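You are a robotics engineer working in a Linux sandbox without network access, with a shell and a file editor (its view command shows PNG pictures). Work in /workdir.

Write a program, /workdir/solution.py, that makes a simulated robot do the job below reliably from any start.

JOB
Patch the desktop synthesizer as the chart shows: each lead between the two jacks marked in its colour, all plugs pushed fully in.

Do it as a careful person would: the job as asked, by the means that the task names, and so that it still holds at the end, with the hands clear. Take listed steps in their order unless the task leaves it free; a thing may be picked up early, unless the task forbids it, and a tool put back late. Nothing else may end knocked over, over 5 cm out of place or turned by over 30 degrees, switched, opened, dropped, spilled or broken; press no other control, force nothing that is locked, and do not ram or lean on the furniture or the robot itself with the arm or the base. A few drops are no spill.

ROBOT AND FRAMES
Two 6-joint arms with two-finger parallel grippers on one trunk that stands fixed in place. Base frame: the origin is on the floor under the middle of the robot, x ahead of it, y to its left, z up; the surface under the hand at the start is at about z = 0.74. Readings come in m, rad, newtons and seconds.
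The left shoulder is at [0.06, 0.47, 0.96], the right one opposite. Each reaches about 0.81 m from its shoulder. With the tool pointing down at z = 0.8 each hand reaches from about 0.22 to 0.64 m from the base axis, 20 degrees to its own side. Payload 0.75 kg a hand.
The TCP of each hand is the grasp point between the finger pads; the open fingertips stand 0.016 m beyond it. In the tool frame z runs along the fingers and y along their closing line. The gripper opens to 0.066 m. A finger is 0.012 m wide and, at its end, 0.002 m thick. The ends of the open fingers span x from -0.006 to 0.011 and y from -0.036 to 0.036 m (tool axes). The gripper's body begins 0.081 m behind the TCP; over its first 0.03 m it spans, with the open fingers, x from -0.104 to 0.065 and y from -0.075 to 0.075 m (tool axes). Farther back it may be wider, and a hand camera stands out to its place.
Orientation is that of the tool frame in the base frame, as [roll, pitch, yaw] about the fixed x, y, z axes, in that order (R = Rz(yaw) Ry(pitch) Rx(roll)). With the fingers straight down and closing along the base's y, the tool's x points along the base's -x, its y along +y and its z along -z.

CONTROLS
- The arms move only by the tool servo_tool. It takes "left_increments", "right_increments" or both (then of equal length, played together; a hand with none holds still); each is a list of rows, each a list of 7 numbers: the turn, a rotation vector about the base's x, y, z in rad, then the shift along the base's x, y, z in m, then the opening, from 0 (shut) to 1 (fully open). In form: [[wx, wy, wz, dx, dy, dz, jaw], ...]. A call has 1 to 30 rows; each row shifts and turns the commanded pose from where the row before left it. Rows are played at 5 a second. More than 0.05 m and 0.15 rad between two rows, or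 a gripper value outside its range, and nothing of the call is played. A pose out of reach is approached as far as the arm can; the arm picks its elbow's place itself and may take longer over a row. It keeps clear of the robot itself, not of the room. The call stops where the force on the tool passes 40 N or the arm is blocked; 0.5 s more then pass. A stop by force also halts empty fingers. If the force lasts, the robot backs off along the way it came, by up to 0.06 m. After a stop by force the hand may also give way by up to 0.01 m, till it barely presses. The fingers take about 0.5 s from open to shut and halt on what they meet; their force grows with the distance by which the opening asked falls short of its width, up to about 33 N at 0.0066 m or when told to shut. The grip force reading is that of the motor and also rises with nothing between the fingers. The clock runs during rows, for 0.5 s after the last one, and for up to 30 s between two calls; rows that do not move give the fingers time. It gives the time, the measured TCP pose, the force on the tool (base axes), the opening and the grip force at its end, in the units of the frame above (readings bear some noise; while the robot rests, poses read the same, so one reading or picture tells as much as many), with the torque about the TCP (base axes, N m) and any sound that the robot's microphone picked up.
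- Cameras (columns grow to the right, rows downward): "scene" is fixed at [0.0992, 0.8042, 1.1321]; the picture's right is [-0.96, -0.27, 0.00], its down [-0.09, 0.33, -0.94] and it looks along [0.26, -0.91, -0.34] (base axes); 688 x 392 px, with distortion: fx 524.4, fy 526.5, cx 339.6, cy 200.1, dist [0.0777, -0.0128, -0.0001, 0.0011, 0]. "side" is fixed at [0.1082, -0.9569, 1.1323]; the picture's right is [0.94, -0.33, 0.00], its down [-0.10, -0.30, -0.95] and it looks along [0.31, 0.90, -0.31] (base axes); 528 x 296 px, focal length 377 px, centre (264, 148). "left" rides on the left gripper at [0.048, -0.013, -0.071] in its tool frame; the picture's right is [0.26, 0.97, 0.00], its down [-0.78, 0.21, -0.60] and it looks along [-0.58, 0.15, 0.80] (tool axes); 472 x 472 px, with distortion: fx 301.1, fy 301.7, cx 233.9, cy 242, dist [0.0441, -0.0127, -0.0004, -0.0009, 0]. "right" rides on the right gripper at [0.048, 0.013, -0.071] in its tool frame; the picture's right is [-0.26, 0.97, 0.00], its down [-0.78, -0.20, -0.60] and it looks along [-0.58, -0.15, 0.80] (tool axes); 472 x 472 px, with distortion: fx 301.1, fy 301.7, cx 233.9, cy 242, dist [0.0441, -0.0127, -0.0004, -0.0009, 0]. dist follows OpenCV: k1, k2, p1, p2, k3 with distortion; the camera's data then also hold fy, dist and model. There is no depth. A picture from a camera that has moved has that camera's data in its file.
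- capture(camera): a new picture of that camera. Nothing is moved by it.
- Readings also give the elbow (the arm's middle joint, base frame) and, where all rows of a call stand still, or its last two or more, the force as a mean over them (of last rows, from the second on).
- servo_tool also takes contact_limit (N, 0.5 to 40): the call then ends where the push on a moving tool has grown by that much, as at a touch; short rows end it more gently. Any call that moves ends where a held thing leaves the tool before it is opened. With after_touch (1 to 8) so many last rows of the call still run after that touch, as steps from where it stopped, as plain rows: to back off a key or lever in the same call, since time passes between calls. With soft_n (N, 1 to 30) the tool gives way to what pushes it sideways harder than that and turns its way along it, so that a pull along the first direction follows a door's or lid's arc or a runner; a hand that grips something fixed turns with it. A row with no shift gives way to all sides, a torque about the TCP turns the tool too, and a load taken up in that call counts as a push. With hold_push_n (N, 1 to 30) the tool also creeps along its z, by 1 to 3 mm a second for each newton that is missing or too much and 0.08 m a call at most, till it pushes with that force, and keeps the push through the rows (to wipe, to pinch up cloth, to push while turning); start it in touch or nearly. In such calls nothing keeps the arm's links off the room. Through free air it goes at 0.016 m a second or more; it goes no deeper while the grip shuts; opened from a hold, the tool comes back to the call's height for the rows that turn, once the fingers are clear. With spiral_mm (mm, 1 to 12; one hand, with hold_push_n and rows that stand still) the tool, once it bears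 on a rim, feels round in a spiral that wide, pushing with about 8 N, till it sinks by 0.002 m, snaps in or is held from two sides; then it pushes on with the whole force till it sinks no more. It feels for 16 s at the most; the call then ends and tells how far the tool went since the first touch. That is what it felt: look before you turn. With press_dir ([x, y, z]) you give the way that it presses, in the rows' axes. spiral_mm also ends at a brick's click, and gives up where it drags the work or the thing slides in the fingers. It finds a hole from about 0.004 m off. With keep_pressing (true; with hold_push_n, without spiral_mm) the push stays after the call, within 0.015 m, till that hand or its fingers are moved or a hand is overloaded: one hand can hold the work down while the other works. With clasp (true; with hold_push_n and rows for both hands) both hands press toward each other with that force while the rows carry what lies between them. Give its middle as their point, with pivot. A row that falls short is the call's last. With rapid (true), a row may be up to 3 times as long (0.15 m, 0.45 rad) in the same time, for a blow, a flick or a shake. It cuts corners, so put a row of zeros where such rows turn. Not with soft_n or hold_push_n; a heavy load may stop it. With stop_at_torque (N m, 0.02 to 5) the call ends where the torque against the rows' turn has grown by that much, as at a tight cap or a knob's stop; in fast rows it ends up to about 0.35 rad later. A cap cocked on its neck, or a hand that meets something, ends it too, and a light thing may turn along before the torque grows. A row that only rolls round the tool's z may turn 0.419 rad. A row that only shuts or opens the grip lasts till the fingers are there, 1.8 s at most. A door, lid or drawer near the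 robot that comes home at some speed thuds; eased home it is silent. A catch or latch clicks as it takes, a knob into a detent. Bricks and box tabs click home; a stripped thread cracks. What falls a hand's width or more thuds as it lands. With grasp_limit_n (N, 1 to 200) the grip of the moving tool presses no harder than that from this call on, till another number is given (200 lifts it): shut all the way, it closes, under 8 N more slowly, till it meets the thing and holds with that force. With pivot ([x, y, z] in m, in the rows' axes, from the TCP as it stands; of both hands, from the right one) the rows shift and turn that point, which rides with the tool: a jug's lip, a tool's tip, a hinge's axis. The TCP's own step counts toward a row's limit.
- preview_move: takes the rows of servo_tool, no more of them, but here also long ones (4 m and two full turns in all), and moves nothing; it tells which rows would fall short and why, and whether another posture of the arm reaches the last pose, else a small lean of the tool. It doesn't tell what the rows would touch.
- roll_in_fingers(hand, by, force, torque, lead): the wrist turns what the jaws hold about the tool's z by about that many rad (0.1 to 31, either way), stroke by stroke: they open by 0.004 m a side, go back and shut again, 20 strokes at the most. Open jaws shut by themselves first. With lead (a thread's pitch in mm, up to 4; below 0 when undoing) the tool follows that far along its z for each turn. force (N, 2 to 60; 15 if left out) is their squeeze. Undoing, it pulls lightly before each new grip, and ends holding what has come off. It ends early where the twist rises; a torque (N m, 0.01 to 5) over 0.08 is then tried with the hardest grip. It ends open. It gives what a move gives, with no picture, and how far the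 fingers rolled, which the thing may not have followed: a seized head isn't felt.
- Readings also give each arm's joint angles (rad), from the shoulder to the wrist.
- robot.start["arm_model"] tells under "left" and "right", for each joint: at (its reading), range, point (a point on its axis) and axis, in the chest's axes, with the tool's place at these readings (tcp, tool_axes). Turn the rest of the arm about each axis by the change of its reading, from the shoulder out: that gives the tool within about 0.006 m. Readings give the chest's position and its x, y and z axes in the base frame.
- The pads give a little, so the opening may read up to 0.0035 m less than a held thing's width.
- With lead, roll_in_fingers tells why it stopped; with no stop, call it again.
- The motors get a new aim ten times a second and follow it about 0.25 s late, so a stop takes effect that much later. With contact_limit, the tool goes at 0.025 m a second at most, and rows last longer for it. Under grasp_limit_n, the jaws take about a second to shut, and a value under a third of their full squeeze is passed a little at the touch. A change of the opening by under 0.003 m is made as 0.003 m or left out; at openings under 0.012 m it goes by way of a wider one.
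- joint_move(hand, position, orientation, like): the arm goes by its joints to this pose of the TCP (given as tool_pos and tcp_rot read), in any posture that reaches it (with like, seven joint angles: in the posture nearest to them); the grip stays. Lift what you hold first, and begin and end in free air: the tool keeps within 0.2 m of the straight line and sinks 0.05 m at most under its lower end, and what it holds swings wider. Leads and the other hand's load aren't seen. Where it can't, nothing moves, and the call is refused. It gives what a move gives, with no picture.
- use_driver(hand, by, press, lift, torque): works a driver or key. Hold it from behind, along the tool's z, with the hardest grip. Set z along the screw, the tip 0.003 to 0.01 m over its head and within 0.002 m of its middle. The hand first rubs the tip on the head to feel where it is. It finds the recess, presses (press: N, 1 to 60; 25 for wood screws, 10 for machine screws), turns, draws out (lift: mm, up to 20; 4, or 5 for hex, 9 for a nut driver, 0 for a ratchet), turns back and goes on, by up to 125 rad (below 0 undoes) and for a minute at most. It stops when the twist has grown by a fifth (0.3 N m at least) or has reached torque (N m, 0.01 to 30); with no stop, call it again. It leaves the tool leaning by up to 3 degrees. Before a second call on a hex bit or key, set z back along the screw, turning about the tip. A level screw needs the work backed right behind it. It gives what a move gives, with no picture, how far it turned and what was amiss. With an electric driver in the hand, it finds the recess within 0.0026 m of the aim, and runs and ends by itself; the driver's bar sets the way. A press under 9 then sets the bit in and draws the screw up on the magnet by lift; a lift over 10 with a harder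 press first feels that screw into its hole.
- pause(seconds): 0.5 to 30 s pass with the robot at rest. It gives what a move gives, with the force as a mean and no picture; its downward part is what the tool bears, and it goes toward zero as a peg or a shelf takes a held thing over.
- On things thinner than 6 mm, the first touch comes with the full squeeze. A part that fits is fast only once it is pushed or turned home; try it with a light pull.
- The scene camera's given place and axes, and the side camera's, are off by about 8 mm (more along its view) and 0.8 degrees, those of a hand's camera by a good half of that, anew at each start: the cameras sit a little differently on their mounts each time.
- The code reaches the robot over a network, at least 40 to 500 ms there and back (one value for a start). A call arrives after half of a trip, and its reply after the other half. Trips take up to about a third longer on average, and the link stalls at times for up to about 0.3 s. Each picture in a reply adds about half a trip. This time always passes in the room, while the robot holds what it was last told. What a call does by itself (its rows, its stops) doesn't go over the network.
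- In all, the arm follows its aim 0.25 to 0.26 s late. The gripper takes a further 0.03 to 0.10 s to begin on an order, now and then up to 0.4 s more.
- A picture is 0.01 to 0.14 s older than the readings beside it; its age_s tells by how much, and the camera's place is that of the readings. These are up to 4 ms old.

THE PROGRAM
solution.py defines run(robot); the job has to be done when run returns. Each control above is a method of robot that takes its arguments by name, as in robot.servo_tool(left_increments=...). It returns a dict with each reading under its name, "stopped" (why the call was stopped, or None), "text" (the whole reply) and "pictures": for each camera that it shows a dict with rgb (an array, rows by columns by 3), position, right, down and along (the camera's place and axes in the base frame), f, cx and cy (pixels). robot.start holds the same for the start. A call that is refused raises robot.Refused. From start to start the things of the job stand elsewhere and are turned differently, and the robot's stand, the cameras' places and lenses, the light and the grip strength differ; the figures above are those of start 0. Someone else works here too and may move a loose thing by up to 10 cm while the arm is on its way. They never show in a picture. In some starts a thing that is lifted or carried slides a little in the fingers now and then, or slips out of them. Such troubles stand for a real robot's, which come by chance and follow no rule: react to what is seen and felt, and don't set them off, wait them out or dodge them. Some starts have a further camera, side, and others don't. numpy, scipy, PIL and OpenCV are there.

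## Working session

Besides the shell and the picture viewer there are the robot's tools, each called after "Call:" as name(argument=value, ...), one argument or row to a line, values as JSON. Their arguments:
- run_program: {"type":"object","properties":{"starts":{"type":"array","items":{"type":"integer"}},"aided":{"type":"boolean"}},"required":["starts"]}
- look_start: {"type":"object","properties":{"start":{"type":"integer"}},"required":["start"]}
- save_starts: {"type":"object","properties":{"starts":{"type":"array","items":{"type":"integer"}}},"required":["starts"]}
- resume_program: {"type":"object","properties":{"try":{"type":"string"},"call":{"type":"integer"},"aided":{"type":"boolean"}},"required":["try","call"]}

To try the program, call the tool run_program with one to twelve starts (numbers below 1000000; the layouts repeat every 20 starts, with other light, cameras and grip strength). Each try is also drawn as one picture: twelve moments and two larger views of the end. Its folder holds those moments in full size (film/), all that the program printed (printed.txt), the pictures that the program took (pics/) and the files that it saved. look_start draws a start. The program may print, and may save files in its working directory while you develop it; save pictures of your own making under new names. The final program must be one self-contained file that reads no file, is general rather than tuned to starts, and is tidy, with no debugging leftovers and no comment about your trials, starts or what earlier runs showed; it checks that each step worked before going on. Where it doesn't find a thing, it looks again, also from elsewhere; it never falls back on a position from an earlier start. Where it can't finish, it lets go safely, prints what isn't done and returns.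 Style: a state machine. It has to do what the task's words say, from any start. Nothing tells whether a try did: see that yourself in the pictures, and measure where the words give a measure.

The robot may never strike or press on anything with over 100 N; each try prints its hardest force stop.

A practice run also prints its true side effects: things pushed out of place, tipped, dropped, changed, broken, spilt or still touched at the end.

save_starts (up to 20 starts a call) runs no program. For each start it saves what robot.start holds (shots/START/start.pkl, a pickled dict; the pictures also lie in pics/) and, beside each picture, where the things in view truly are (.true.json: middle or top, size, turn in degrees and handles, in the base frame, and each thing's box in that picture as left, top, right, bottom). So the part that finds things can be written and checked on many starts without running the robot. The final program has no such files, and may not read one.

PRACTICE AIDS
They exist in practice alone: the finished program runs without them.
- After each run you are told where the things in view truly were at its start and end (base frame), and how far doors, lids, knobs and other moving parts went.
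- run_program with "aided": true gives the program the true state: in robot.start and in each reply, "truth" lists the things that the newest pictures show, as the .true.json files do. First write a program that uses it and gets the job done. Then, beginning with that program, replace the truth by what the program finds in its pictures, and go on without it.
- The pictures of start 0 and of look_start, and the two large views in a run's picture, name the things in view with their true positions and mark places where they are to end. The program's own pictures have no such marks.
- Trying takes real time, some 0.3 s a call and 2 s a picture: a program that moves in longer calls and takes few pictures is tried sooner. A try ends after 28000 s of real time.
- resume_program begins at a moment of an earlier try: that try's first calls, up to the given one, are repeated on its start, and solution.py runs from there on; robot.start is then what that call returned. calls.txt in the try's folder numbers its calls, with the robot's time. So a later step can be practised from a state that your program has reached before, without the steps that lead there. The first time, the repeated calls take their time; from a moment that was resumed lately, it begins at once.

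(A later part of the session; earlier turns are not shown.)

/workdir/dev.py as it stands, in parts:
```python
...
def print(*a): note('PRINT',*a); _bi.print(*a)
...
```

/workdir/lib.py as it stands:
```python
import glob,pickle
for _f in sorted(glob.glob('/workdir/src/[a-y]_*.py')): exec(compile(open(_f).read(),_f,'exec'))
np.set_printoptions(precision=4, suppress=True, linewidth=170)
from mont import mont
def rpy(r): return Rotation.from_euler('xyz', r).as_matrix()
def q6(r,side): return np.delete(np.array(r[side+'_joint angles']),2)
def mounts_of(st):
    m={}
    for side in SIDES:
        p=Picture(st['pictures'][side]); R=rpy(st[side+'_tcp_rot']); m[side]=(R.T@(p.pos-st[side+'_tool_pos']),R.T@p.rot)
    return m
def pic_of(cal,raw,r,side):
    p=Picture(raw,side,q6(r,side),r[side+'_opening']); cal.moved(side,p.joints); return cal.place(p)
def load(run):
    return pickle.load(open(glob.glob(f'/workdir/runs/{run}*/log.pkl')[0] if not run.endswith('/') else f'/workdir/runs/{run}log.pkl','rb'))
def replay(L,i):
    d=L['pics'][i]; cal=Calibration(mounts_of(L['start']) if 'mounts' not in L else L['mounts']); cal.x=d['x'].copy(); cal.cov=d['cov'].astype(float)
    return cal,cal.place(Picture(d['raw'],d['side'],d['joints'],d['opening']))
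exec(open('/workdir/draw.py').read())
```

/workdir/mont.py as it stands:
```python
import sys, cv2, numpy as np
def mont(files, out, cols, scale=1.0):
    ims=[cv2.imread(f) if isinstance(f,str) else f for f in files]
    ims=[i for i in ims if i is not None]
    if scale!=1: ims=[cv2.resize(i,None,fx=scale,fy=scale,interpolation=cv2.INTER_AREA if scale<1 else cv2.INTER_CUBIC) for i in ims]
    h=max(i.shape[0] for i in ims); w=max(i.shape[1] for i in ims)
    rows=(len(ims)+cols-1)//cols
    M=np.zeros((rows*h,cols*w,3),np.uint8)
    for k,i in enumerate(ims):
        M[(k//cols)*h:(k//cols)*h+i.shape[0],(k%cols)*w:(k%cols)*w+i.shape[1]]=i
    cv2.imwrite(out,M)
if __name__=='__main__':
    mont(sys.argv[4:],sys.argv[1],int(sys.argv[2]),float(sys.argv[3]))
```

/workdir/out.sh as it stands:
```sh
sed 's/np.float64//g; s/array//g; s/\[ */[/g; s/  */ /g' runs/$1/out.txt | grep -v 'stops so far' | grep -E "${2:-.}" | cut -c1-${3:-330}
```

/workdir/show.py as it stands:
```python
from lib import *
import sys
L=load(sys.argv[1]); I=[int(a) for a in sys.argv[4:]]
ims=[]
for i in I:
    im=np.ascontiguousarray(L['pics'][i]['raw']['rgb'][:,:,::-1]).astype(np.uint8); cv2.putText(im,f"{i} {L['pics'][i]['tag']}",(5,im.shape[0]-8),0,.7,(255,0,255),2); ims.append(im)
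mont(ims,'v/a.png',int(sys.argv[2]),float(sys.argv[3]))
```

View /workdir/v/a.png

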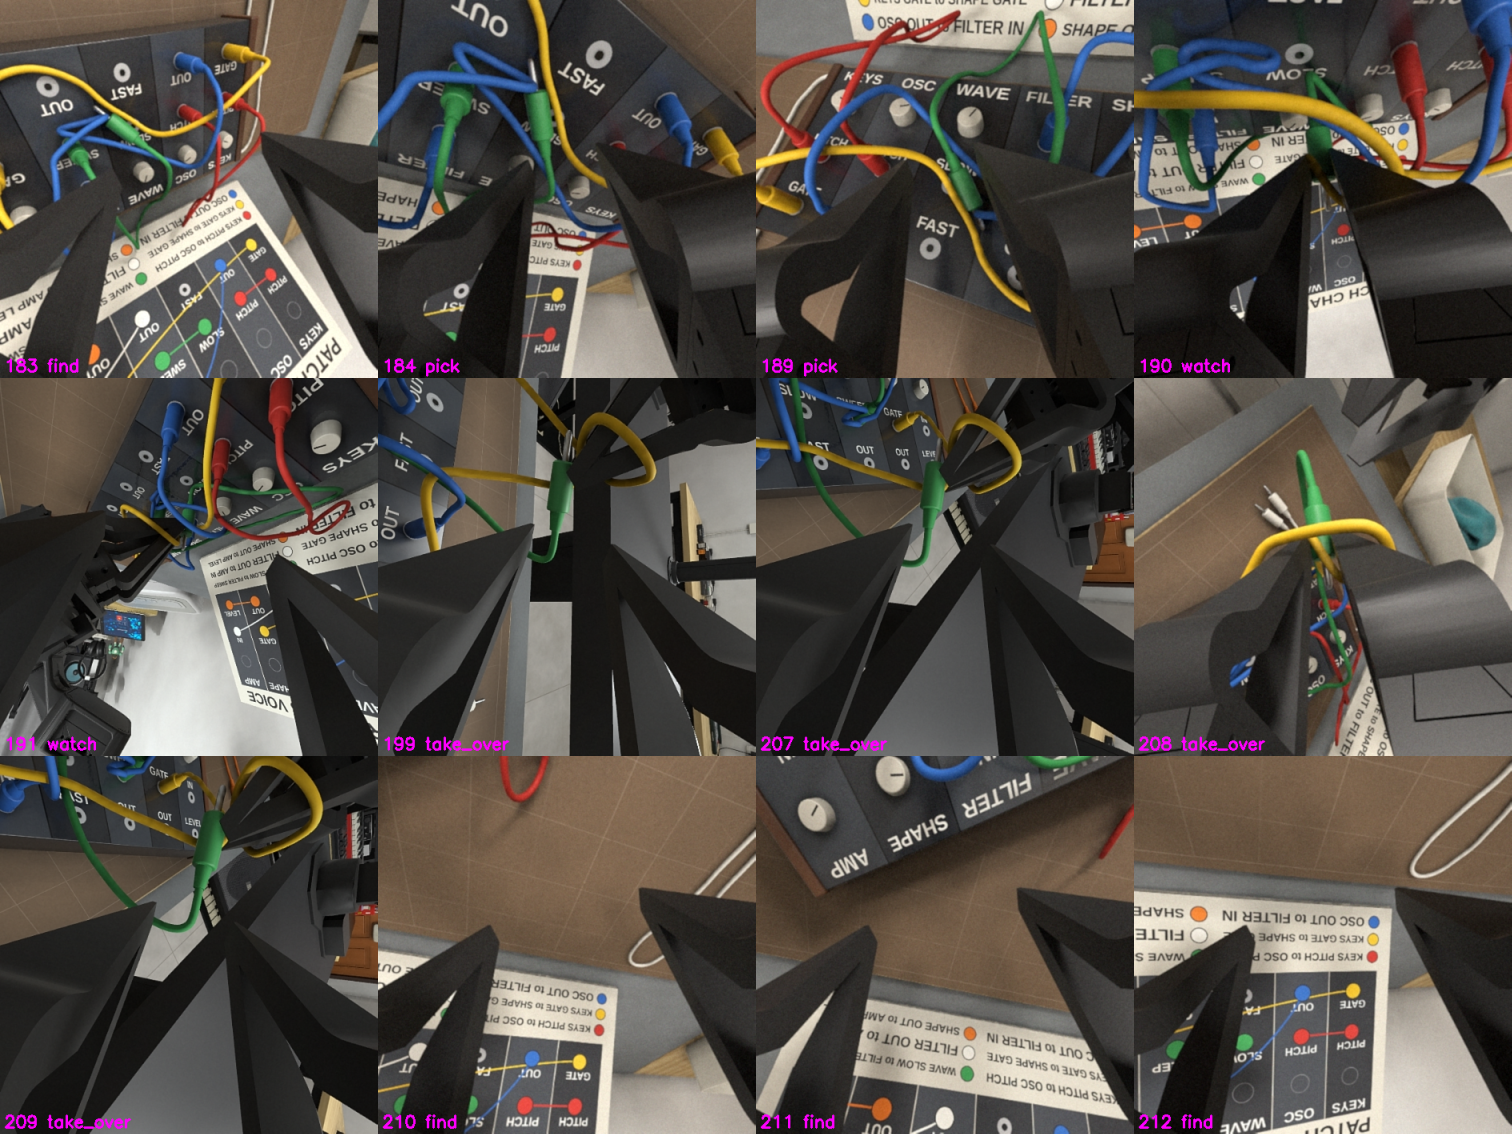

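View /workdir/runs/026_start45/film.png

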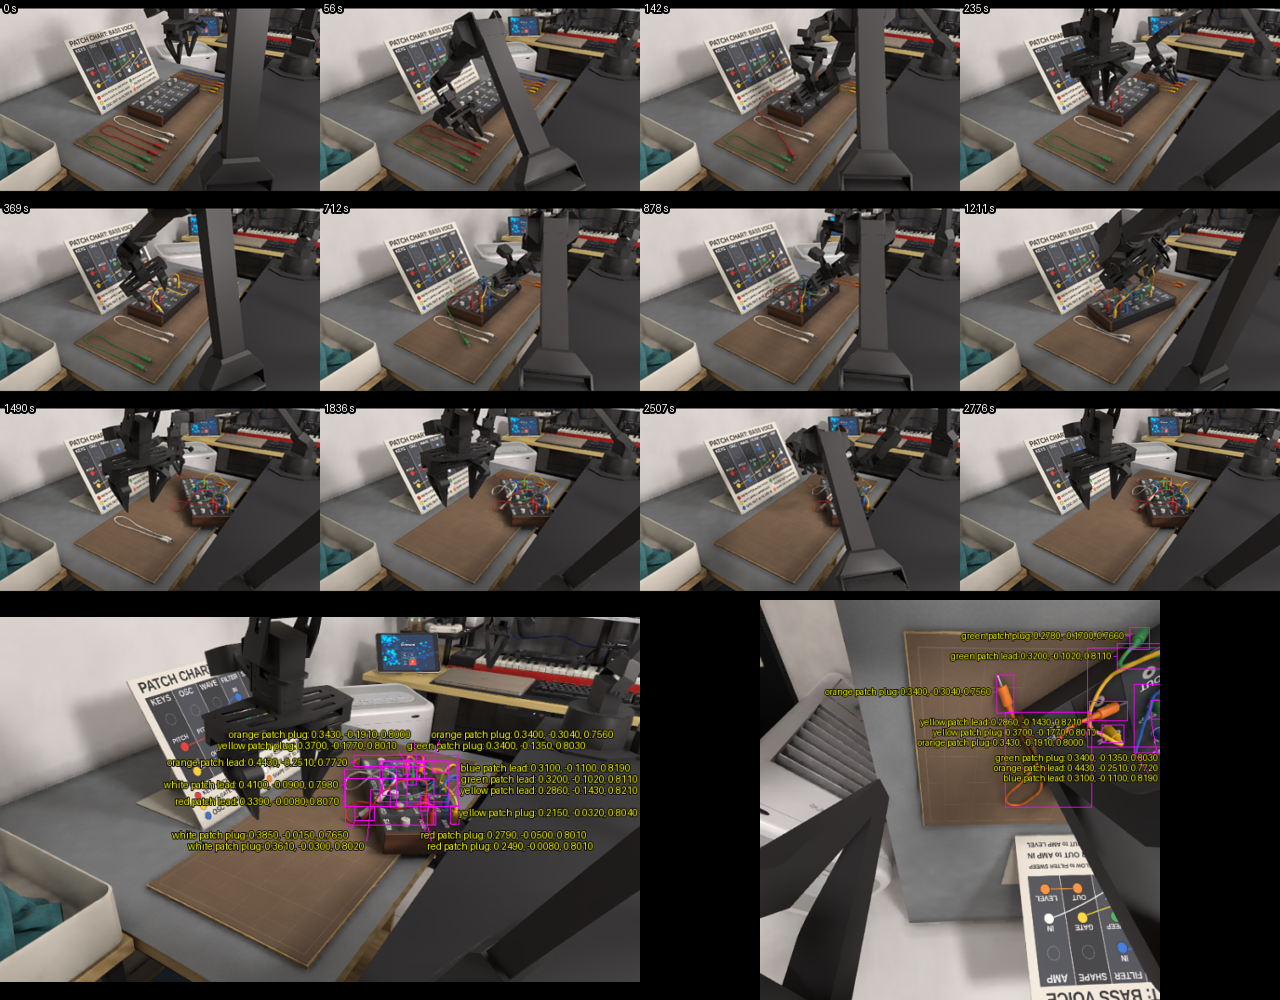

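```bash
cd /workdir; cat src/c_calib.py src/d_panel.py
```

```text
# --------------------------------------------------------------------------
# Calibration: where the panel is, and where hands and cameras truly are
# --------------------------------------------------------------------------

class Calibration:
    """A Kalman filter over the panel's place and each arm's errors.

    An arm has joint offsets, flex under gravity, a camera that sits a little
    off its mount, and play, which is forgotten as the joints move.
    """

    OFFSET = np.radians([1.0, 0.7, 0.9, 2.5, 2.0, 3.0])
    FLEX = np.radians([0.01, 0.06, 0.12, 0.3, 0.3, 0.01])
    MOUNT = np.array([0.003] * 3 + [0.006] * 3)
    PLAY = np.radians([0.06, 0.06, 0.08, 0.15, 0.15, 0.15])

    def __init__(self, mounts):
        self.mounts = mounts
        arm_spread = np.concatenate([self.OFFSET, self.FLEX, self.MOUNT, self.PLAY])
        self.x = np.concatenate([[0.43, 0.0, PANEL_Z, 0.0], np.zeros(2 * len(arm_spread))])
        self.cov = np.diag(np.concatenate([[0.3, 0.3, 0.0003, 0.3], arm_spread, arm_spread]) ** 2)
        self.joints = {}

    @staticmethod
    def _first(side):
        return 4 + 24 * SIDES.index(side)

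    def _reduction(self, side, q):
        """Matrix from the state to (panel, joint errors, camera's mount) in one posture."""
        first = self._first(side)
        matrix = np.zeros((16, len(self.x)))
        matrix[:4, :4] = np.eye(4)
        matrix[4:10, first:first + 6] = matrix[4:10, first + 18:first + 24] = np.eye(6)
        matrix[4:10, first + 6:first + 12] = np.diag(gravity_torques(side, q))
        matrix[10:, first + 12:first + 18] = np.eye(6)
        return matrix

    def moved(self, side, q):
        """Let the play of the joints that have moved become uncertain again."""
        change = np.abs(q - self.joints.get(side, q))
        keep = np.ones(len(self.x))
        play = slice(self._first(side) + 18, self._first(side) + 24)
        keep[play] = np.exp(-(change + 0.2 * change.max() + 0.003) / 0.25)
        self.x = self.x * keep
        self.cov = self.cov * np.outer(keep, keep)
        self.cov[play, play] += np.diag((1 - keep[play] ** 2) * self.PLAY ** 2)
        self.joints[side] = q

    @staticmethod
    def _shifted(side, q, errors, pos, rot):
        read_pos, read_rot = forward(side, q)
        true_pos, true_rot = forward(side, q + errors)
        change = true_rot @ read_rot.T
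        return true_pos + change @ (pos - read_pos), change @ rot

    def true_pose(self, side, q, pos, rot):
        return self._shifted(side, q, (self._reduction(side, q) @ self.x)[4:10], pos, rot)

    def read_joints(self, side, pos, rot):
        """What the joints read when the tool truly has this pose."""
        q = inverse(side, pos, rot)
        return q - (self._reduction(side, q) @ self.x)[4:10]

    def camera_in_tool(self, side, errors=None):
        if errors is None:
            errors = self.x[self._first(side) + 12:self._first(side) + 18]
        pos, rot = self.mounts[side]
        return pos + errors[:3], turn(errors[3:]) @ rot

    def _tool(self, picture, reduced):
        mount_pos, mount_rot = self.mounts[picture.side]
        rot = picture.read_rot @ mount_rot.T
        return self._shifted(picture.side, picture.joints, reduced[4:10], picture.read_pos - rot @ mount_pos, rot)

    def _camera(self, picture, reduced):
        pos, rot = self._tool(picture, reduced)
        mount_pos, mount_rot = self.camera_in_tool(picture.side, reduced[10:])
        return pos + rot @ mount_pos, rot @ mount_rot

    def place(self, picture):
        """Give a picture the best known poses of its camera and of its hand."""
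        reduced = self._reduction(picture.side, picture.joints) @ self.x
        picture.pos, picture.rot = self._camera(picture, reduced)
        picture.tool_pos, picture.tool_rot = self._tool(picture, reduced)
        picture.mount = self.camera_in_tool(picture.side)
        return picture

    def _update(self, picture, residuals, rounds=6):
        matrix = self._reduction(picture.side, picture.joints)
        prior, spread = matrix @ self.x, matrix @ self.cov @ matrix.T
        found, left = robust_fit(residuals, prior, spread, rounds=rounds)
        gain = self.cov @ matrix.T @ np.linalg.inv(spread)
        self.x = self.x + gain @ (found - prior)
        self.cov = self.cov - gain @ (spread - left) @ gain.T
        self.cov = (self.cov + self.cov.T) / 2
        self.place(picture)
        return residuals(found)

    def saw_jacks(self, picture, jacks, pixels):
        local = np.array([grid_place(jack) for jack in jacks])

        def residuals(reduced):
            places = reduced[:3] + local @ rot_z(reduced[3]).T
            return (picture.pixels(places, self._camera(picture, reduced)) - pixels).ravel() / 0.25

        return self._update(picture, residuals, rounds=10)

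    def saw_fingers(self, picture, points, pixels, normals):
        def residuals(reduced):
            seen = picture.pixels(points, self.camera_in_tool(picture.side, reduced[10:]))
            return ((seen - pixels) * normals).sum(axis=1) / 0.8

        return self._update(picture, residuals, rounds=10)

    @property
    def centre(self):
        return self.x[:3].copy()

    @property
    def yaw(self):
        return self.x[3]

    def from_panel(self, local):
        return self.x[:3] + np.asarray(local, float) @ rot_z(self.yaw).T

    def to_panel(self, points):
        return (np.asarray(points, float) - self.x[:3]) @ rot_z(self.yaw)

    def jack(self, jack):
        return self.from_panel(grid_place(jack))


# --------------------------------------------------------------------------
# Seeing the panel
# --------------------------------------------------------------------------

def ring_pattern(step):
    radius = np.linalg.norm(plane_grid(np.zeros(3), 0.009, 0.009, step), axis=2)
    ring = np.clip((RING_RADIUS - radius) / step + 0.5, 0, 1) * np.clip((radius - HOLE_RADIUS) / step + 0.5, 0, 1)
    return cv2.GaussianBlur(ring.astype(np.float32), (0, 0), 0.0005 / step)


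def find_rings(picture, centre, half_x, half_y):
    """Places at the panel's height that look like a jack: a bright ring round a dark hole."""
    step = 0.001
    points = plane_grid(centre, half_x, half_y, step)
    flat, seen = picture.flattened(picture.grey, points)
    pattern = ring_pattern(step)
    border = len(pattern) // 2
    match = np.pad(cv2.matchTemplate(flat, pattern, cv2.TM_CCOEFF_NORMED), border)
    match *= cv2.erode(seen.astype(np.uint8), np.ones((11, 11), np.uint8))
    peaks = np.argwhere((match > 0.72) & (match >= cv2.dilate(match, np.ones((9, 9), np.uint8))))
    found = []
    for i, j in peaks:
        patch = flat[i - border:i + border + 1, j - border:j + border + 1]
        bright, dark = np.median(patch[pattern > 0.8]), np.median(patch[pattern < 0.05])
        hole = flat[i - 1:i + 2, j - 1:j + 2].min()
        if bright > 1.4 * dark + 10 and hole < bright - 0.2 * (bright - dark):
            found.append(points[i, j])
    return np.reshape(found, (-1, 3))


def ring_centre(picture, guess):
    """Pixel of a ring's centre, from a circle through its outer edge; None if it isn't clear."""
    angles = np.linspace(0, 2 * np.pi, 36, endpoint=False)
    spokes = np.column_stack([np.cos(angles), np.sin(angles), np.zeros(len(angles))])
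    radii = RING_RADIUS + np.linspace(-0.002, 0.002, 17)
    centre = np.array(guess, float)
    for _ in range(3):
        pixels = picture.pixels(centre + radii[None, :, None] * spokes[:, None, :])
        profiles = picture.sample(picture.grey, pixels)
        index, drop = strongest(profiles[:, :-4] - profiles[:, 4:])
        reach = np.interp(index + 2, np.arange(len(radii)), radii)
        good = picture.inside(pixels).all(axis=1) & (drop > max(5.0, 0.3 * np.percentile(drop, 75)))
        if good.sum() < 18:
            return None
        design = np.column_stack([spokes[:, :2], np.ones(len(angles))])
        weights = good * 1.0
        for _ in range(6):
            fit = np.linalg.lstsq(np.vstack([design * weights[:, None], [0, 0, 1.5]]),
                                  np.append(reach * weights, 1.5 * RING_RADIUS), rcond=None)[0]
            miss = np.abs(design @ fit - reach)
            weights = good / (1 + (miss / 0.0003) ** 2)
        centre[:2] += fit[:2]
    if (good & (miss < 0.0004)).sum() < 20 or abs(fit[2] - RING_RADIUS) > 0.0007:
        return None
    return picture.pixels(centre)


def match_grid(picture, rings):
    """Which ring is which jack, with no knowledge of the panel's place; None if in doubt."""
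    if len(rings) < 5:
        return None
    grid = np.array([grid_place(jack)[:2] for jack in JACKS])
    flat = rings[:, :2]
    results = {}
    for a, b in itertools.permutations(range(len(flat)), 2):
        step = flat[b] - flat[a]
        if abs(np.linalg.norm(step) - COLUMN_PITCH) > 0.006 or step[1] < 0.035:
            continue
        axes = np.array([[step[1], -step[0]], step]) / COLUMN_PITCH
        for anchor in grid:
            places = flat[a] + (grid - anchor) @ axes
            for tolerance in (0.009, 0.006, 0.004):
                gaps = np.linalg.norm(places[:, None] - flat[None], axis=2)
                hit, ring = gaps.min(axis=1) < tolerance, gaps.argmin(axis=1)
                if hit.sum() < 4 or len(set(grid[hit, 0])) < 2:
                    break
                design = np.column_stack([grid, np.ones(len(grid))])
                places = design @ np.linalg.lstsq(design[hit], flat[ring[hit]], rcond=None)[0]
            else:
                pixels = picture.pixels(np.column_stack([places, np.full(len(places), rings[0, 2])]))
                missing = ~hit & picture.inside(pixels, 10) & ~behind_fingers(picture, pixels, 8)
                pairs = tuple((JACKS[k], ring[k]) for k in np.flatnonzero(hit))
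                results[tuple(np.round(places.mean(axis=0) / 0.001))] = (hit.sum() - missing.sum(), pairs)
    ranked = sorted(results.items(), key=lambda item: -item[1][0])
    if not ranked:
        return None
    place, (score, pairs) = ranked[0]
    rivals = [other for where, (other, _) in ranked if np.linalg.norm(np.subtract(where, place)) > 20]
    if score < 5 or (rivals and rivals[0] > score - 2):
        return None
    return [jack for jack, _ in pairs], rings[[ring for _, ring in pairs]]


def measure_rings(calibration, picture, jacks, places):
    """Correct the calibration with rings seen at these places; gives the jacks that fit."""
    measured = [(jack, ring_centre(picture, place)) for jack, place in zip(jacks, places)]
    measured = [(jack, pixel) for jack, pixel in measured if pixel is not None]
    if not measured:
        return []
    jacks, pixels = [jack for jack, _ in measured], np.array([pixel for _, pixel in measured])
    misses = np.abs(calibration.saw_jacks(picture, jacks, pixels)).reshape(-1, 2).max(axis=1)
    return [jack for jack, miss in zip(jacks, misses) if miss < 5]


def locate_panel(calibration, picture):
    """Find the panel anywhere in a picture and correct the calibration with it."""
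    below = picture.on_level([picture.centre - [0, 60]], PANEL_Z)[0]
    matched = match_grid(picture, find_rings(picture, below, 0.25, 0.32))
    return [] if matched is None else measure_rings(calibration, picture, *matched)


def track_panel(calibration, picture, jacks=JACKS):
    """Correct the calibration with those of the jacks that show near their expected places."""
    rings = find_rings(picture, calibration.centre, 0.08, 0.17)
    if len(rings) == 0 or len(jacks) == 0:
        return []
    expected = np.array([calibration.jack(jack) for jack in jacks])
    offsets = rings[None] - expected[:, None]
    near = offsets[np.linalg.norm(offsets, axis=2) < 0.017]
    if len(near) == 0:
        return []
    votes = (np.linalg.norm(near[:, None] - near[None], axis=2) < 0.006).sum(axis=1)
    shift = near[np.argmax(votes - 20 * np.linalg.norm(near, axis=1))]
    gaps = np.linalg.norm(offsets - shift, axis=2)
    hits = np.flatnonzero(gaps.min(axis=1) < 0.008)
    return measure_rings(calibration, picture, [jacks[k] for k in hits], rings[gaps.argmin(axis=1)[hits]])
```

```bash
cd /workdir; sh out.sh 026_start40 . 240 | awk -F'[][ ]' '$2>=84 && $2<=150'; echo; sh out.sh 026_start55 . 240 | awk -F'[][ ]' '$2>=88 && $2<=125'; echo;  sh out.sh 026_start58 . 240 | awk -F'[][ ]' '$2>=90 && $2<=108'
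```

```text
[92 p25] meas 0-3- [[38, 50], [36, 42]] 6 tip [0.2 0.1 -6.4] tilt [0.5 -0. ] held 47.8 [-4.7 -0.8 0.1] T1/1
[92 p25] push -1.0/1(0.1,-0.8) 0.7/2(0.2,0.4) 0.8/2(0.2,0.2) 2.0/3(0.2,-0.1) 2.0/4(0.2,-0.1) 2.3/4(0.1,-0.1) 2.2/5(0.1,-0.0) 2.7/6(0.3,0.1) 3.9/6(-0.0,-0.2) 3.9/7(-0.0,-0.2) 6.3/7(-0.2,0.2)
[92 p25] #20 press 
[96 p25] TEXT ['heard: snap']
[97 p25] push 7.3/8(-0.5,0.2) 8.9/9(-0.4,-0.1) 9.4/10(-0.2,-0.1) 13.1/10(-0.5,-0.2)!
[97 p25] #21 release 
[99 p25] #22 check 
[102 p27] standing (5, 1) -0.3 [69 67] T[0.352, -0.202, 0.801] 1
[102 p27] #24 find white (3, 2) left az-0.5 t161
[106 p29] lying [92, 94] [11. 206. -35.] yaw168 dip5 moved [-0.5 -0.1 1.2] err[4. 4. 1.] Tdip8
[106 p29] #26 pick left at0.021 sw1.85 tw0.0 for right az0.3
[108 p30] lying [87] [11. 206. -35.] yaw168 dip5 moved [-0.1 0.1 -0.1] err[4. 4. 1.] Tdip8
[108 p30] lying [79] [10. 207. -33.] yaw168 dip5 moved [1.6 -0.5 1.7] err[2. 4. 2.] Tdip8
[109 p30] settle [2.5 -1.3 0.7]
[110 p30] settle [0.1 -1.2 -0.6]
[111 p30] shut left 0.002 [-2.8 3.1 3. ]
[112 p30] #27 offer 
[112 p30] meeting axis [-0.88 0.31 -0.36] 0.86 -90 [1.3 0.4 1.6 -0.6 0.6 1.4] [0.7 0.3 2. 1.5 1.1 -0.8]
[113 p30] #28 take_over 
[117 p32] meas 8+7- [[59]] 1 held 102.1 [20.3 -3.9 -0.2] T66/65
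[120 p34] meas 8+6- [[61]] 1 held 102.6 [20.6 -3.7 -0.4] T66/66
[121 p34] settle [-0.5 -0.7 -1.2]
[122 p34] settle [-0. -0.3 -0.9]
[123 p34] shut right 0.0104 [-3. -5.2 2.3]
[127 p36] meas 6-9+ [[37]] 1 held 48.0 [-5.5 -0.7 -0.2] T65/65
[129 p36] #29 carry 
[131 p36] #30 watch az0.3
[134 p38] meas 6+5+ [[35, 48]] 2 tip [-5.1 -4.6 21.3] tilt [-1.9 -1.6] held 49.7 [-5.6 -1.1 -0.2] T3/2
[134 p38] #31 line_up az0.3
[135 p38] settle [1.5 0.8 2.7]
[136 p38] settle [-0. -0.1 0.5]
[138 p40] meas 6+3+ [[35, 49], [35, 49]] 4 tip [-0. -0.3 3.4] tilt [0.2 0. ] held 49.7 [-5.6 -1.1 -0.1] T1/0
[138 p40] #32 land 
[145 p42] meas 5+3+ [[29, 45], [29, 45]] 6 tip [0.8 0.5 -6.9] tilt [-0.8 0.1] held 49.9 [-5.6 -1.1 -0.1] T1/1
[145 p42] push 1.8/1(1.3,0.2) 2.0/3(1.3,0.3) 4.0/3(1.3,0.4) 4.4/5(1.5,0.8) 7.0/5(1.4,0.5)
[145 p42] #33 press 
[148 p42] TEXT ['heard: snap']
[149 p42] push 8.9/7(1.4,0.6) 12.2/7(1.5,0.4) 13.6/10(1.6,0.6)!
[149 p42] #34 release 

[88 p26] #22 check 
[91 p28] standing (0, 1) -0.4 [61 50] T[0.461, 0.159, 0.801] 1
[91 p28] #24 find red (1, 1) right az0.5 t152
[95 p30] lying [59, 62] [-117. 242. -37.] yaw158 dip3 moved [0.2 -0.1 -0.8] err[-4. 1. -1.] Tdip0
[95 p30] #26 pick left at-0.005 sw0.86 tw0.12 for left az0.0
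[97 p31] lying [69] [-116. 243. -38.] yaw155 dip3 moved [1. 0.5 -0.1] err[-2. 2. -1.] Tdip0
[97 p31] lying [67] [-116. 243. -38.] yaw156 dip3 moved [0.5 -0.7 -0.2] err[-2. 1. -1.] Tdip0
[98 p31] settle [2. 0.1 -0.2]
[101 p31] STOP stopped in row 6 (left hand): the force on the tool passed its limit at 40 N (the readings are from after the stop); the commanded pose is now the measured one
[101 p31] PRINT Trouble: the left hand was held back: stopped in row 6 (left hand): the force on the tool passed its limit at 40 N (the readings are from after the stop); the commanded pose is now the measured one
[101 p31] #27 recover 
[103 p31] #29 find red (1, 1) left az0.0 t176
[107 p33] lying [66, 69] [-115. 242. -36.] yaw149 dip-1 moved [-0.9 0.2 0.1] err[-3. 0. 0.] Tdip2
[107 p33] #31 pick left at0.021 sw1.57 tw0.0 for right az0.5
[109 p34] lying [74] [-114. 242. -36.] yaw151 dip-1 moved [0.9 -0.1 0.5] err[-2. 0. 1.] Tdip2
[109 p34] lying [75] [-114. 242. -36.] yaw150 dip-1 moved [0.6 -0.1 0.3] err[-2. 0. 0.] Tdip2
[110 p34] settle [1.4 -3.1 9.8] [1.8 -2.9 9.5] [1.1 0.7 1.1]
[112 p34] settle [2.4 -1.3 -0.3] [0.4 -0.7 0.8]
[113 p34] shut left 0.0022 [-3.8 1.8 1.7]
[114 p34] #32 offer 
[114 p34] meeting axis [-0.9 0.29 -0.31] 0.86 -105 [0.7 0.3 2. 1.3 0.7 -0.7] [0.8 0.7 1.2 0.9 1. 0.3]
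[115 p34] #33 take_over 
[119 p36] meas 2-2- [[50]] 1 held 88.8 [19.4 -2. 0.1] T72/72
[122 p38] meas 2-2- [[56]] 1 held 88.4 [19.1 -2.4 0.1] T72/72
[123 p38] settle [1.7 -1. 1.2]
[124 p38] settle [-0. -0.1 -0.2]
[125 p38] shut right 0.0105 [-5.7 -8.1 1.1]

[90 p25] push 8.9/5(1.4,-0.1) 9.3/7(1.5,-0.0) 10.1/9(1.4,-0.1) 14.6/9(0.9,0.0)!
[90 p25] #21 release 
[92 p25] #22 check 
[95 p27] standing (0, 1) -0.3 [70 46] T[0.453, 0.105, 0.801] 0
[95 p27] #24 find red (1, 1) right az0.3 t150
[99 p29] lying [65, 68] [-114. 243. -38.] yaw156 dip3 moved [-0. -0.3 -0.9] err[-3. -2. -1.] Tdip0
[99 p29] #26 pick left at-0.005 sw0.86 tw0.12 for left az-0.1
[101 p30] lying [72] [-113. 243. -38.] yaw153 dip3 moved [1.1 -0. -0.1] err[-2. -2. -1.] Tdip0
[101 p30] lying [71] [-113. 243. -38.] yaw153 dip3 moved [0.8 -0.2 -0.1] err[-2. -2. -1.] Tdip0
[102 p30] settle [1.9 -0.4 0.9]
[105 p30] STOP stopped in row 6 (left hand): the force on the tool passed its limit at 40 N (the readings are from after the stop); the commanded pose is now the measured one
[105 p30] PRINT Trouble: the left hand was held back: stopped in row 6 (left hand): the force on the tool passed its limit at 40 N (the readings are from after the stop); the commanded pose is now the measured one
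[105 p30] #27 recover 
[107 p30] #29 find red (1, 1) left az-0.1 t174
```

```bash
cd /workdir; cat > t63.py <<'E'
from lib import *
L=load('026_start40/')
last=None
for i,p in enumerate(L['pics']):
    T=[t for t in (p['truth'] or []) if t['name']=='white patch plug']
    for t in T:
        c=np.array(t['centre'])
        if abs(c[1]+0.09)<0.04 and c[2]<0.83:
            if last is None or abs(c[2]-last)>0.0015: print(i,p['call'],p['tag'],p['side'],c,t.get('tilt')); last=c[2]
for run,a,b in (('026_start55/',97,102),('026_start58/',101,106)):
    L=load(run)
    for k in range(a,b):
        n,kw,r=L['calls'][k]
        print(k+1,n,r['left_tool_pos'],r['left_ft_force'],r['left_moment'],r['left_opening'],r['left_joint angles'])
E
python3 t63.py; sh out.sh 024_start55 . 200 | awk -F'[][ ]' '$2>=50 && $2<=80'; python3 show.py 026_start55/ 3 1 29 30 31 32 33 34
```

```text
39 137 line_up right [ 0.307 -0.1    0.818] 1
41 144 land right [ 0.308 -0.099  0.808] 1
43 152 check right [ 0.308 -0.099  0.801] 1
123 435 find right [ 0.308 -0.098  0.808] 4
98 servo_tool [0.3563, 0.2652, 0.7712] [-4.8, 2.7, 3.0] [0.02, 0.24, 0.08] 0.0239 [0.534, 0.77, 0.0, 1.536, 0.129, 1.454, 0.162]
99 servo_tool [0.3557, 0.262, 0.7692] [-6.6, 3.5, 23.3] [-0.2, 0.22, -0.05] 0.0242 [0.538, 0.777, 0.0, 1.532, 0.138, 1.45, 0.147]
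100 servo_tool [0.3561, 0.2622, 0.7689] [-10.7, 4.2, 36.1] [-0.29, 0.34, -0.1] 0.0242 [0.538, 0.773, 0.0, 1.538, 0.138, 1.443, 0.15]
101 servo_tool [0.36, 0.2628, 0.77] [1.6, -1.2, 6.6] [-0.11, -0.1, -0.04] 0.0239 [0.532, 0.773, 0.0, 1.527, 0.133, 1.445, 0.159]
102 servo_tool [0.36, 0.2625, 0.7701] [1.5, -1.5, 3.9] [-0.06, 0.02, -0.04] 0.0239 [0.532, 0.773, 0.0, 1.527, 0.134, 1.445, 0.159]
102 servo_tool [0.3522, 0.2109, 0.7708] [-4.6, 4.0, 2.6] [0.08, 0.16, 0.02] 0.0238 [0.656, 0.838, 0.0, 1.386, 0.136, 1.518, 0.241]
103 servo_tool [0.352, 0.2087, 0.7677] [-11.6, 9.1, 21.6] [-0.89, -0.87, 0.29] 0.0238 [0.658, 0.85, 0.0, 1.375, 0.14, 1.518, 0.223]
104 servo_tool [0.3519, 0.2087, 0.7674] [-6.3, 4.3, 29.9] [-0.19, 0.58, -0.02] 0.0238 [0.66, 0.845, 0.0, 1.382, 0.14, 1.51, 0.222]
105 servo_tool [0.3516, 0.2082, 0.7682] [2.5, -1.3, 5.5] [-0.17, -0.06, 0.02] 0.0238 [0.661, 0.848, 0.0, 1.375, 0.138, 1.518, 0.232]
106 servo_tool [0.3518, 0.2084, 0.7684] [-1.2, 1.2, 4.0] [-0.12, 0.0, -0.03] 0.0238 [0.661, 0.848, 0.0, 1.375, 0.138, 1.52, 0.232]
[54 p18] meas 2+4+ [[32, 26], [32, 19]] 6 tip [1.5 0.4 -6.9] tilt [0.1 -0.3] held 44.7 [-5.2 -3.1 -0.1] 
[54 p18] push 2.0/1(0.8,0.1) 1.9/3(1.9,-0.1) 2.6/4(1.8,0.1) 3.7/5(2.0,0.1) 4.5/6(1.5,0.4) 7.2/6(1.4,0.6)
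[54 p18] #10 press 
[59 p18] TEXT ['heard: snap']
[60 p18] push 9.1/7(1.6,0.3) 9.5/10(1.7,0.3) 9.9/13(1.6,0.3) 10.3/15(1.5,0.3) 14.9/15(0.4,0.6)!
[60 p18] #11 release 
[65 p20] standing (0, 1) 1.5 [53 52] 
[65 p20] #13 find red (1, 1) left az0.0 t114
[69 p22] lying [68, 61] [-113. 302. -37.] yaw149 dip4 moved [0.1 -0. -0.5] 
[69 p22] #15 pick left at-0.005 sw0.86 tw0.0 for left az0.0
[71 p23] lying [66] [-113. 302. -37.] yaw149 dip4 moved [0. 0. 0.] 
[72 p23] settle [1.8 -1.4 -1.2]
[73 p23] settle [0.5 0.1 0.2]
[74 p23] shut left 0.0102 [-2.1 1. 5.2]
[75 p23] #16 carry 
[76 p23] #17 watch az0.0
[79 p25] meas 1+5+ [[49, 31]] 2 tip [1.5 0.2 13.5] tilt [-2.9 1.3] held 52.1 [-5.8 -3.5 -0.2] 
[79 p25] #18 line_up az0.0
[80 p25] settle [2. 1. 3.1]
```

View /workdir/v/a.png

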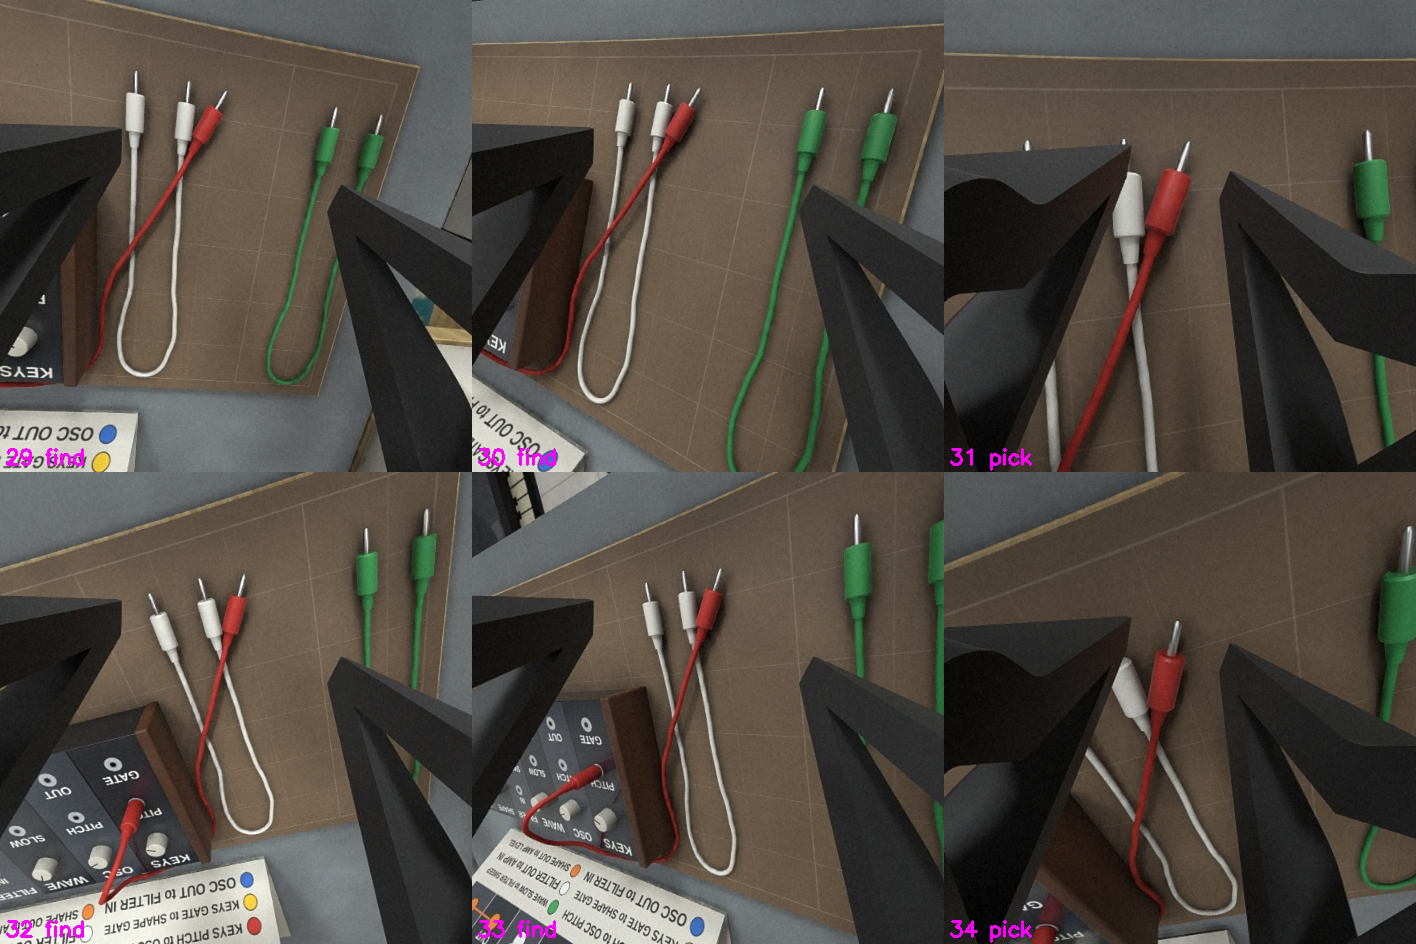

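```bash
cd /workdir; sh out.sh 026_start43 . 200 | awk -F'[][ ]' '$2>=40 && $2<=56 || $2>=96 && $2<=112'; cat > t63.py <<'E'
from lib import *
L=load('026_start40/')
for i,p in enumerate(L['pics'][100:126],100):
    T=[t for t in (p['truth'] or []) if t['name']=='white patch plug']
    print(i,p['call'],p['tag'],p['side'],[t['centre'] for t in T])
ims=[]
for run,I in (('026_start43/',(18,19,34,35)),('026_start40/',(111,112,113,114,115,116,121,122))):
    L=load(run)
    for i in I:
        im=np.ascontiguousarray(L['pics'][i]['raw']['rgb'][:,:,::-1]); cv2.putText(im,f"{i} {L['pics'][i]['tag']}",(5,im.shape[0]-8),0,.7,(255,0,255),2); ims.append(im)
mont(ims,'v/a.png',4,0.8)
E
python3 t63.py; sh out.sh 026_start40 . 260 | awk -F'[][ ]' '$2>=384 && $2<=432'
```

```text
[40 p15] meas 2+4+ [[39, 41], [38, 40]] 4 tip [-0.6 0.1 2.9] tilt [0.1 0.2] held 45.7 [-4.4 -5.3 -0. ] T1/0
[40 p15] #9 land 
[47 p17] meas 3+4+ [[36, 31], [28, 11]] 2 tip [0.5 0.4 -4.2] tilt [-5.5 -0.1] held 51.5 [-3.1 -5.3 0.1] T5/5
[47 p17] push 1.7/1(2.1,-0.7) 1.7/3(3.1,-0.4) 3.0/4(3.6,0.5) 4.7/5(2.8,0.2) 5.2/6(3.1,0.0)
[47 p17] #10 press 
[47 p17] PRINT FAULT ('half', 0)
[49 p17] PRINT Trouble: fault
[49 p17] #11 recover 
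[49 p17] #12 release 
[51 p17] #13 check 
[54 p19] standing (0, 1) 0.2 [16 -5] T[0.366, 0.139, 0.814] 19
[54 p19] PRINT Trouble: the red plug did not stay in its jack
[54 p19] #14 recover 
[56 p19] #16 find red (1, 1) left az-0.3 t115
[103 p35] lying [57, 66] [-75. 116. -34.] yaw-74 dip13 moved [-1.7 0.4 3. ] err[1. 4. 2.] Tdip9
[103 p35] PRINT Trouble: the red plug can't be gripped where it lies
[103 p35] #29 recover 
[105 p35] #31 find red (0, 1) left az-0.1 t209
[111 p38] lying [50, 59] [-75. 116. -34.] yaw-81 dip3 moved [0.3 -0.3 2.8] err[2. 4. 1.] Tdip9
[111 p38] PRINT Trouble: the red plug can't be gripped where it lies
[111 p38] #33 recover 
100 362 check left [[0.351, -0.202, 0.801], [0.308, -0.099, 0.801]]
101 363 check right [[0.351, -0.202, 0.801], [0.308, -0.099, 0.801]]
102 367 find right [[0.351, -0.202, 0.801], [0.308, -0.099, 0.801]]
103 369 find right [[0.351, -0.202, 0.801], [0.308, -0.099, 0.801]]
104 371 pick right [[0.351, -0.202, 0.801], [0.308, -0.099, 0.801]]
105 379 watch right [[0.351, -0.202, 0.801], [0.308, -0.099, 0.801]]
106 380 watch left [[0.351, -0.202, 0.801], [0.308, -0.099, 0.801]]
107 383 line_up right [[0.351, -0.202, 0.801], [0.308, -0.099, 0.801]]
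108 384 line_up left [[0.351, -0.202, 0.801], [0.308, -0.099, 0.801]]
109 390 land right [[0.352, -0.202, 0.801], [0.308, -0.099, 0.801]]
110 391 land left [[0.352, -0.202, 0.801], [0.308, -0.099, 0.801]]
111 396 check right [[0.351, -0.202, 0.801], [0.308, -0.099, 0.801]]
112 397 check left [[0.351, -0.202, 0.801], [0.308, -0.099, 0.801]]
113 410 watch right [[0.351, -0.202, 0.801], [0.308, -0.099, 0.801]]
114 411 watch left [[0.351, -0.202, 0.801], [0.308, -0.099, 0.801]]
115 413 watch right [[0.352, -0.202, 0.801], [0.308, -0.099, 0.801]]
116 414 watch left [[0.352, -0.202, 0.801], [0.308, -0.099, 0.801]]
117 417 line_up right [[0.352, -0.202, 0.801], [0.308, -0.099, 0.801]]
118 418 line_up left [[0.352, -0.202, 0.801], [0.308, -0.099, 0.801]]
119 424 land right [[0.352, -0.202, 0.801], [0.308, -0.099, 0.801]]
120 425 land left [[0.352, -0.202, 0.801], [0.308, -0.099, 0.801]]
121 431 check right [[0.352, -0.202, 0.801], [0.308, -0.099, 0.801]]
122 432 check left [[0.352, -0.202, 0.801], [0.308, -0.099, 0.801]]
123 435 find right [[0.352, -0.202, 0.801], [0.308, -0.098, 0.808]]
124 437 find right [[0.352, -0.202, 0.801], [0.308, -0.098, 0.808]]
125 440 pick right [[0.352, -0.202, 0.801], [0.308, -0.098, 0.808]]
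[384 p108] meas 1+0- [[37, 39], [36, 37]] 4 tip [0.5 -0.5 2.8] tilt [0.4 -0.2] held 49.0 [-5.2 -2.6 -0.1] T1/0
[384 p108] #102 land 
[391 p110] meas 2+0- [[28, 11]] 4 tip [0.3 0.3 -7.4] tilt [-0.3 0.2] held 49.0 [-5.2 -2.6 -0.1] T1/0
[391 p110] push 2.1/1(1.0,0.5) 2.5/3(0.9,0.5) 4.2/3(1.0,0.5) 5.0/5(1.1,0.5) 7.3/5(0.8,0.4)
[391 p110] #103 press 
[391 p110] PRINT FAULT ('half', 6)
[393 p110] PRINT Trouble: fault
[393 p110] #104 recover 
[393 p110] #105 release 
[395 p110] #106 check 
[398 p112] standing (4, 1) 7.5 [37 30] T[0.351, -0.151, 0.808] 3
[398 p112] #107 take_again 
[400 p112] settle [-1.3 0.8 0.5]
[401 p112] shut right 0.0104 [-2.7 -3.4 4.5]
[401 p112] #108 draw_out 
[407 p112] push -5.0/-0(0.1,-0.2) -10.5/0(0.2,0.5) -14.8/-1(-0.0,-0.2) -19.9/-1(-0.4,-0.4)
[407 p112] #109 carry 
[408 p112] #110 watch az0.1
[411 p114] meas 2+3+ [[39, 22]] 2 tip [-0.7 -5.3 17. ] tilt [-3.9 -0.7] held 52.7 [-5.5 -1.4 -0.4] T2/4
[414 p116] meas 2+1- [[36, 27], [37, 26]] 4 tip [-0.6 -5.5 16.7] tilt [-3.3 -0.8] held 52.1 [-5.5 -1.4 -0.3] T2/3
[414 p116] #111 line_up az0.1
[415 p116] settle [0. 3.1 3. ]
[416 p116] settle [-0.2 0.8 -0.4]
[418 p118] meas 2+1- [[38, 35], [40, 23]] 6 tip [0.3 0.3 2.7] tilt [0.1 -0.1] held 52.4 [-5.6 -1.5 -0.4] T2/0
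[418 p118] #112 land 
[425 p120] meas 3+1- [[25, 34], [23, 32]] 6 tip [1.1 0.3 -7.2] tilt [1.7 0. ] held 50.1 [-5.7 -1.8 -0.4] T2/2
[425 p120] push 1.5/1(0.3,0.2) 1.5/4(0.4,0.3) 2.3/5(0.1,0.4) 4.4/5(0.1,0.2) 7.1/5(0.1,0.2)
[425 p120] #113 press 
[427 p120] TEXT ['heard: snap']
[428 p120] push 9.1/7(0.2,0.2) 12.9/7(0.3,0.4)!
[428 p120] #114 release 
[430 p120] #115 check 
```

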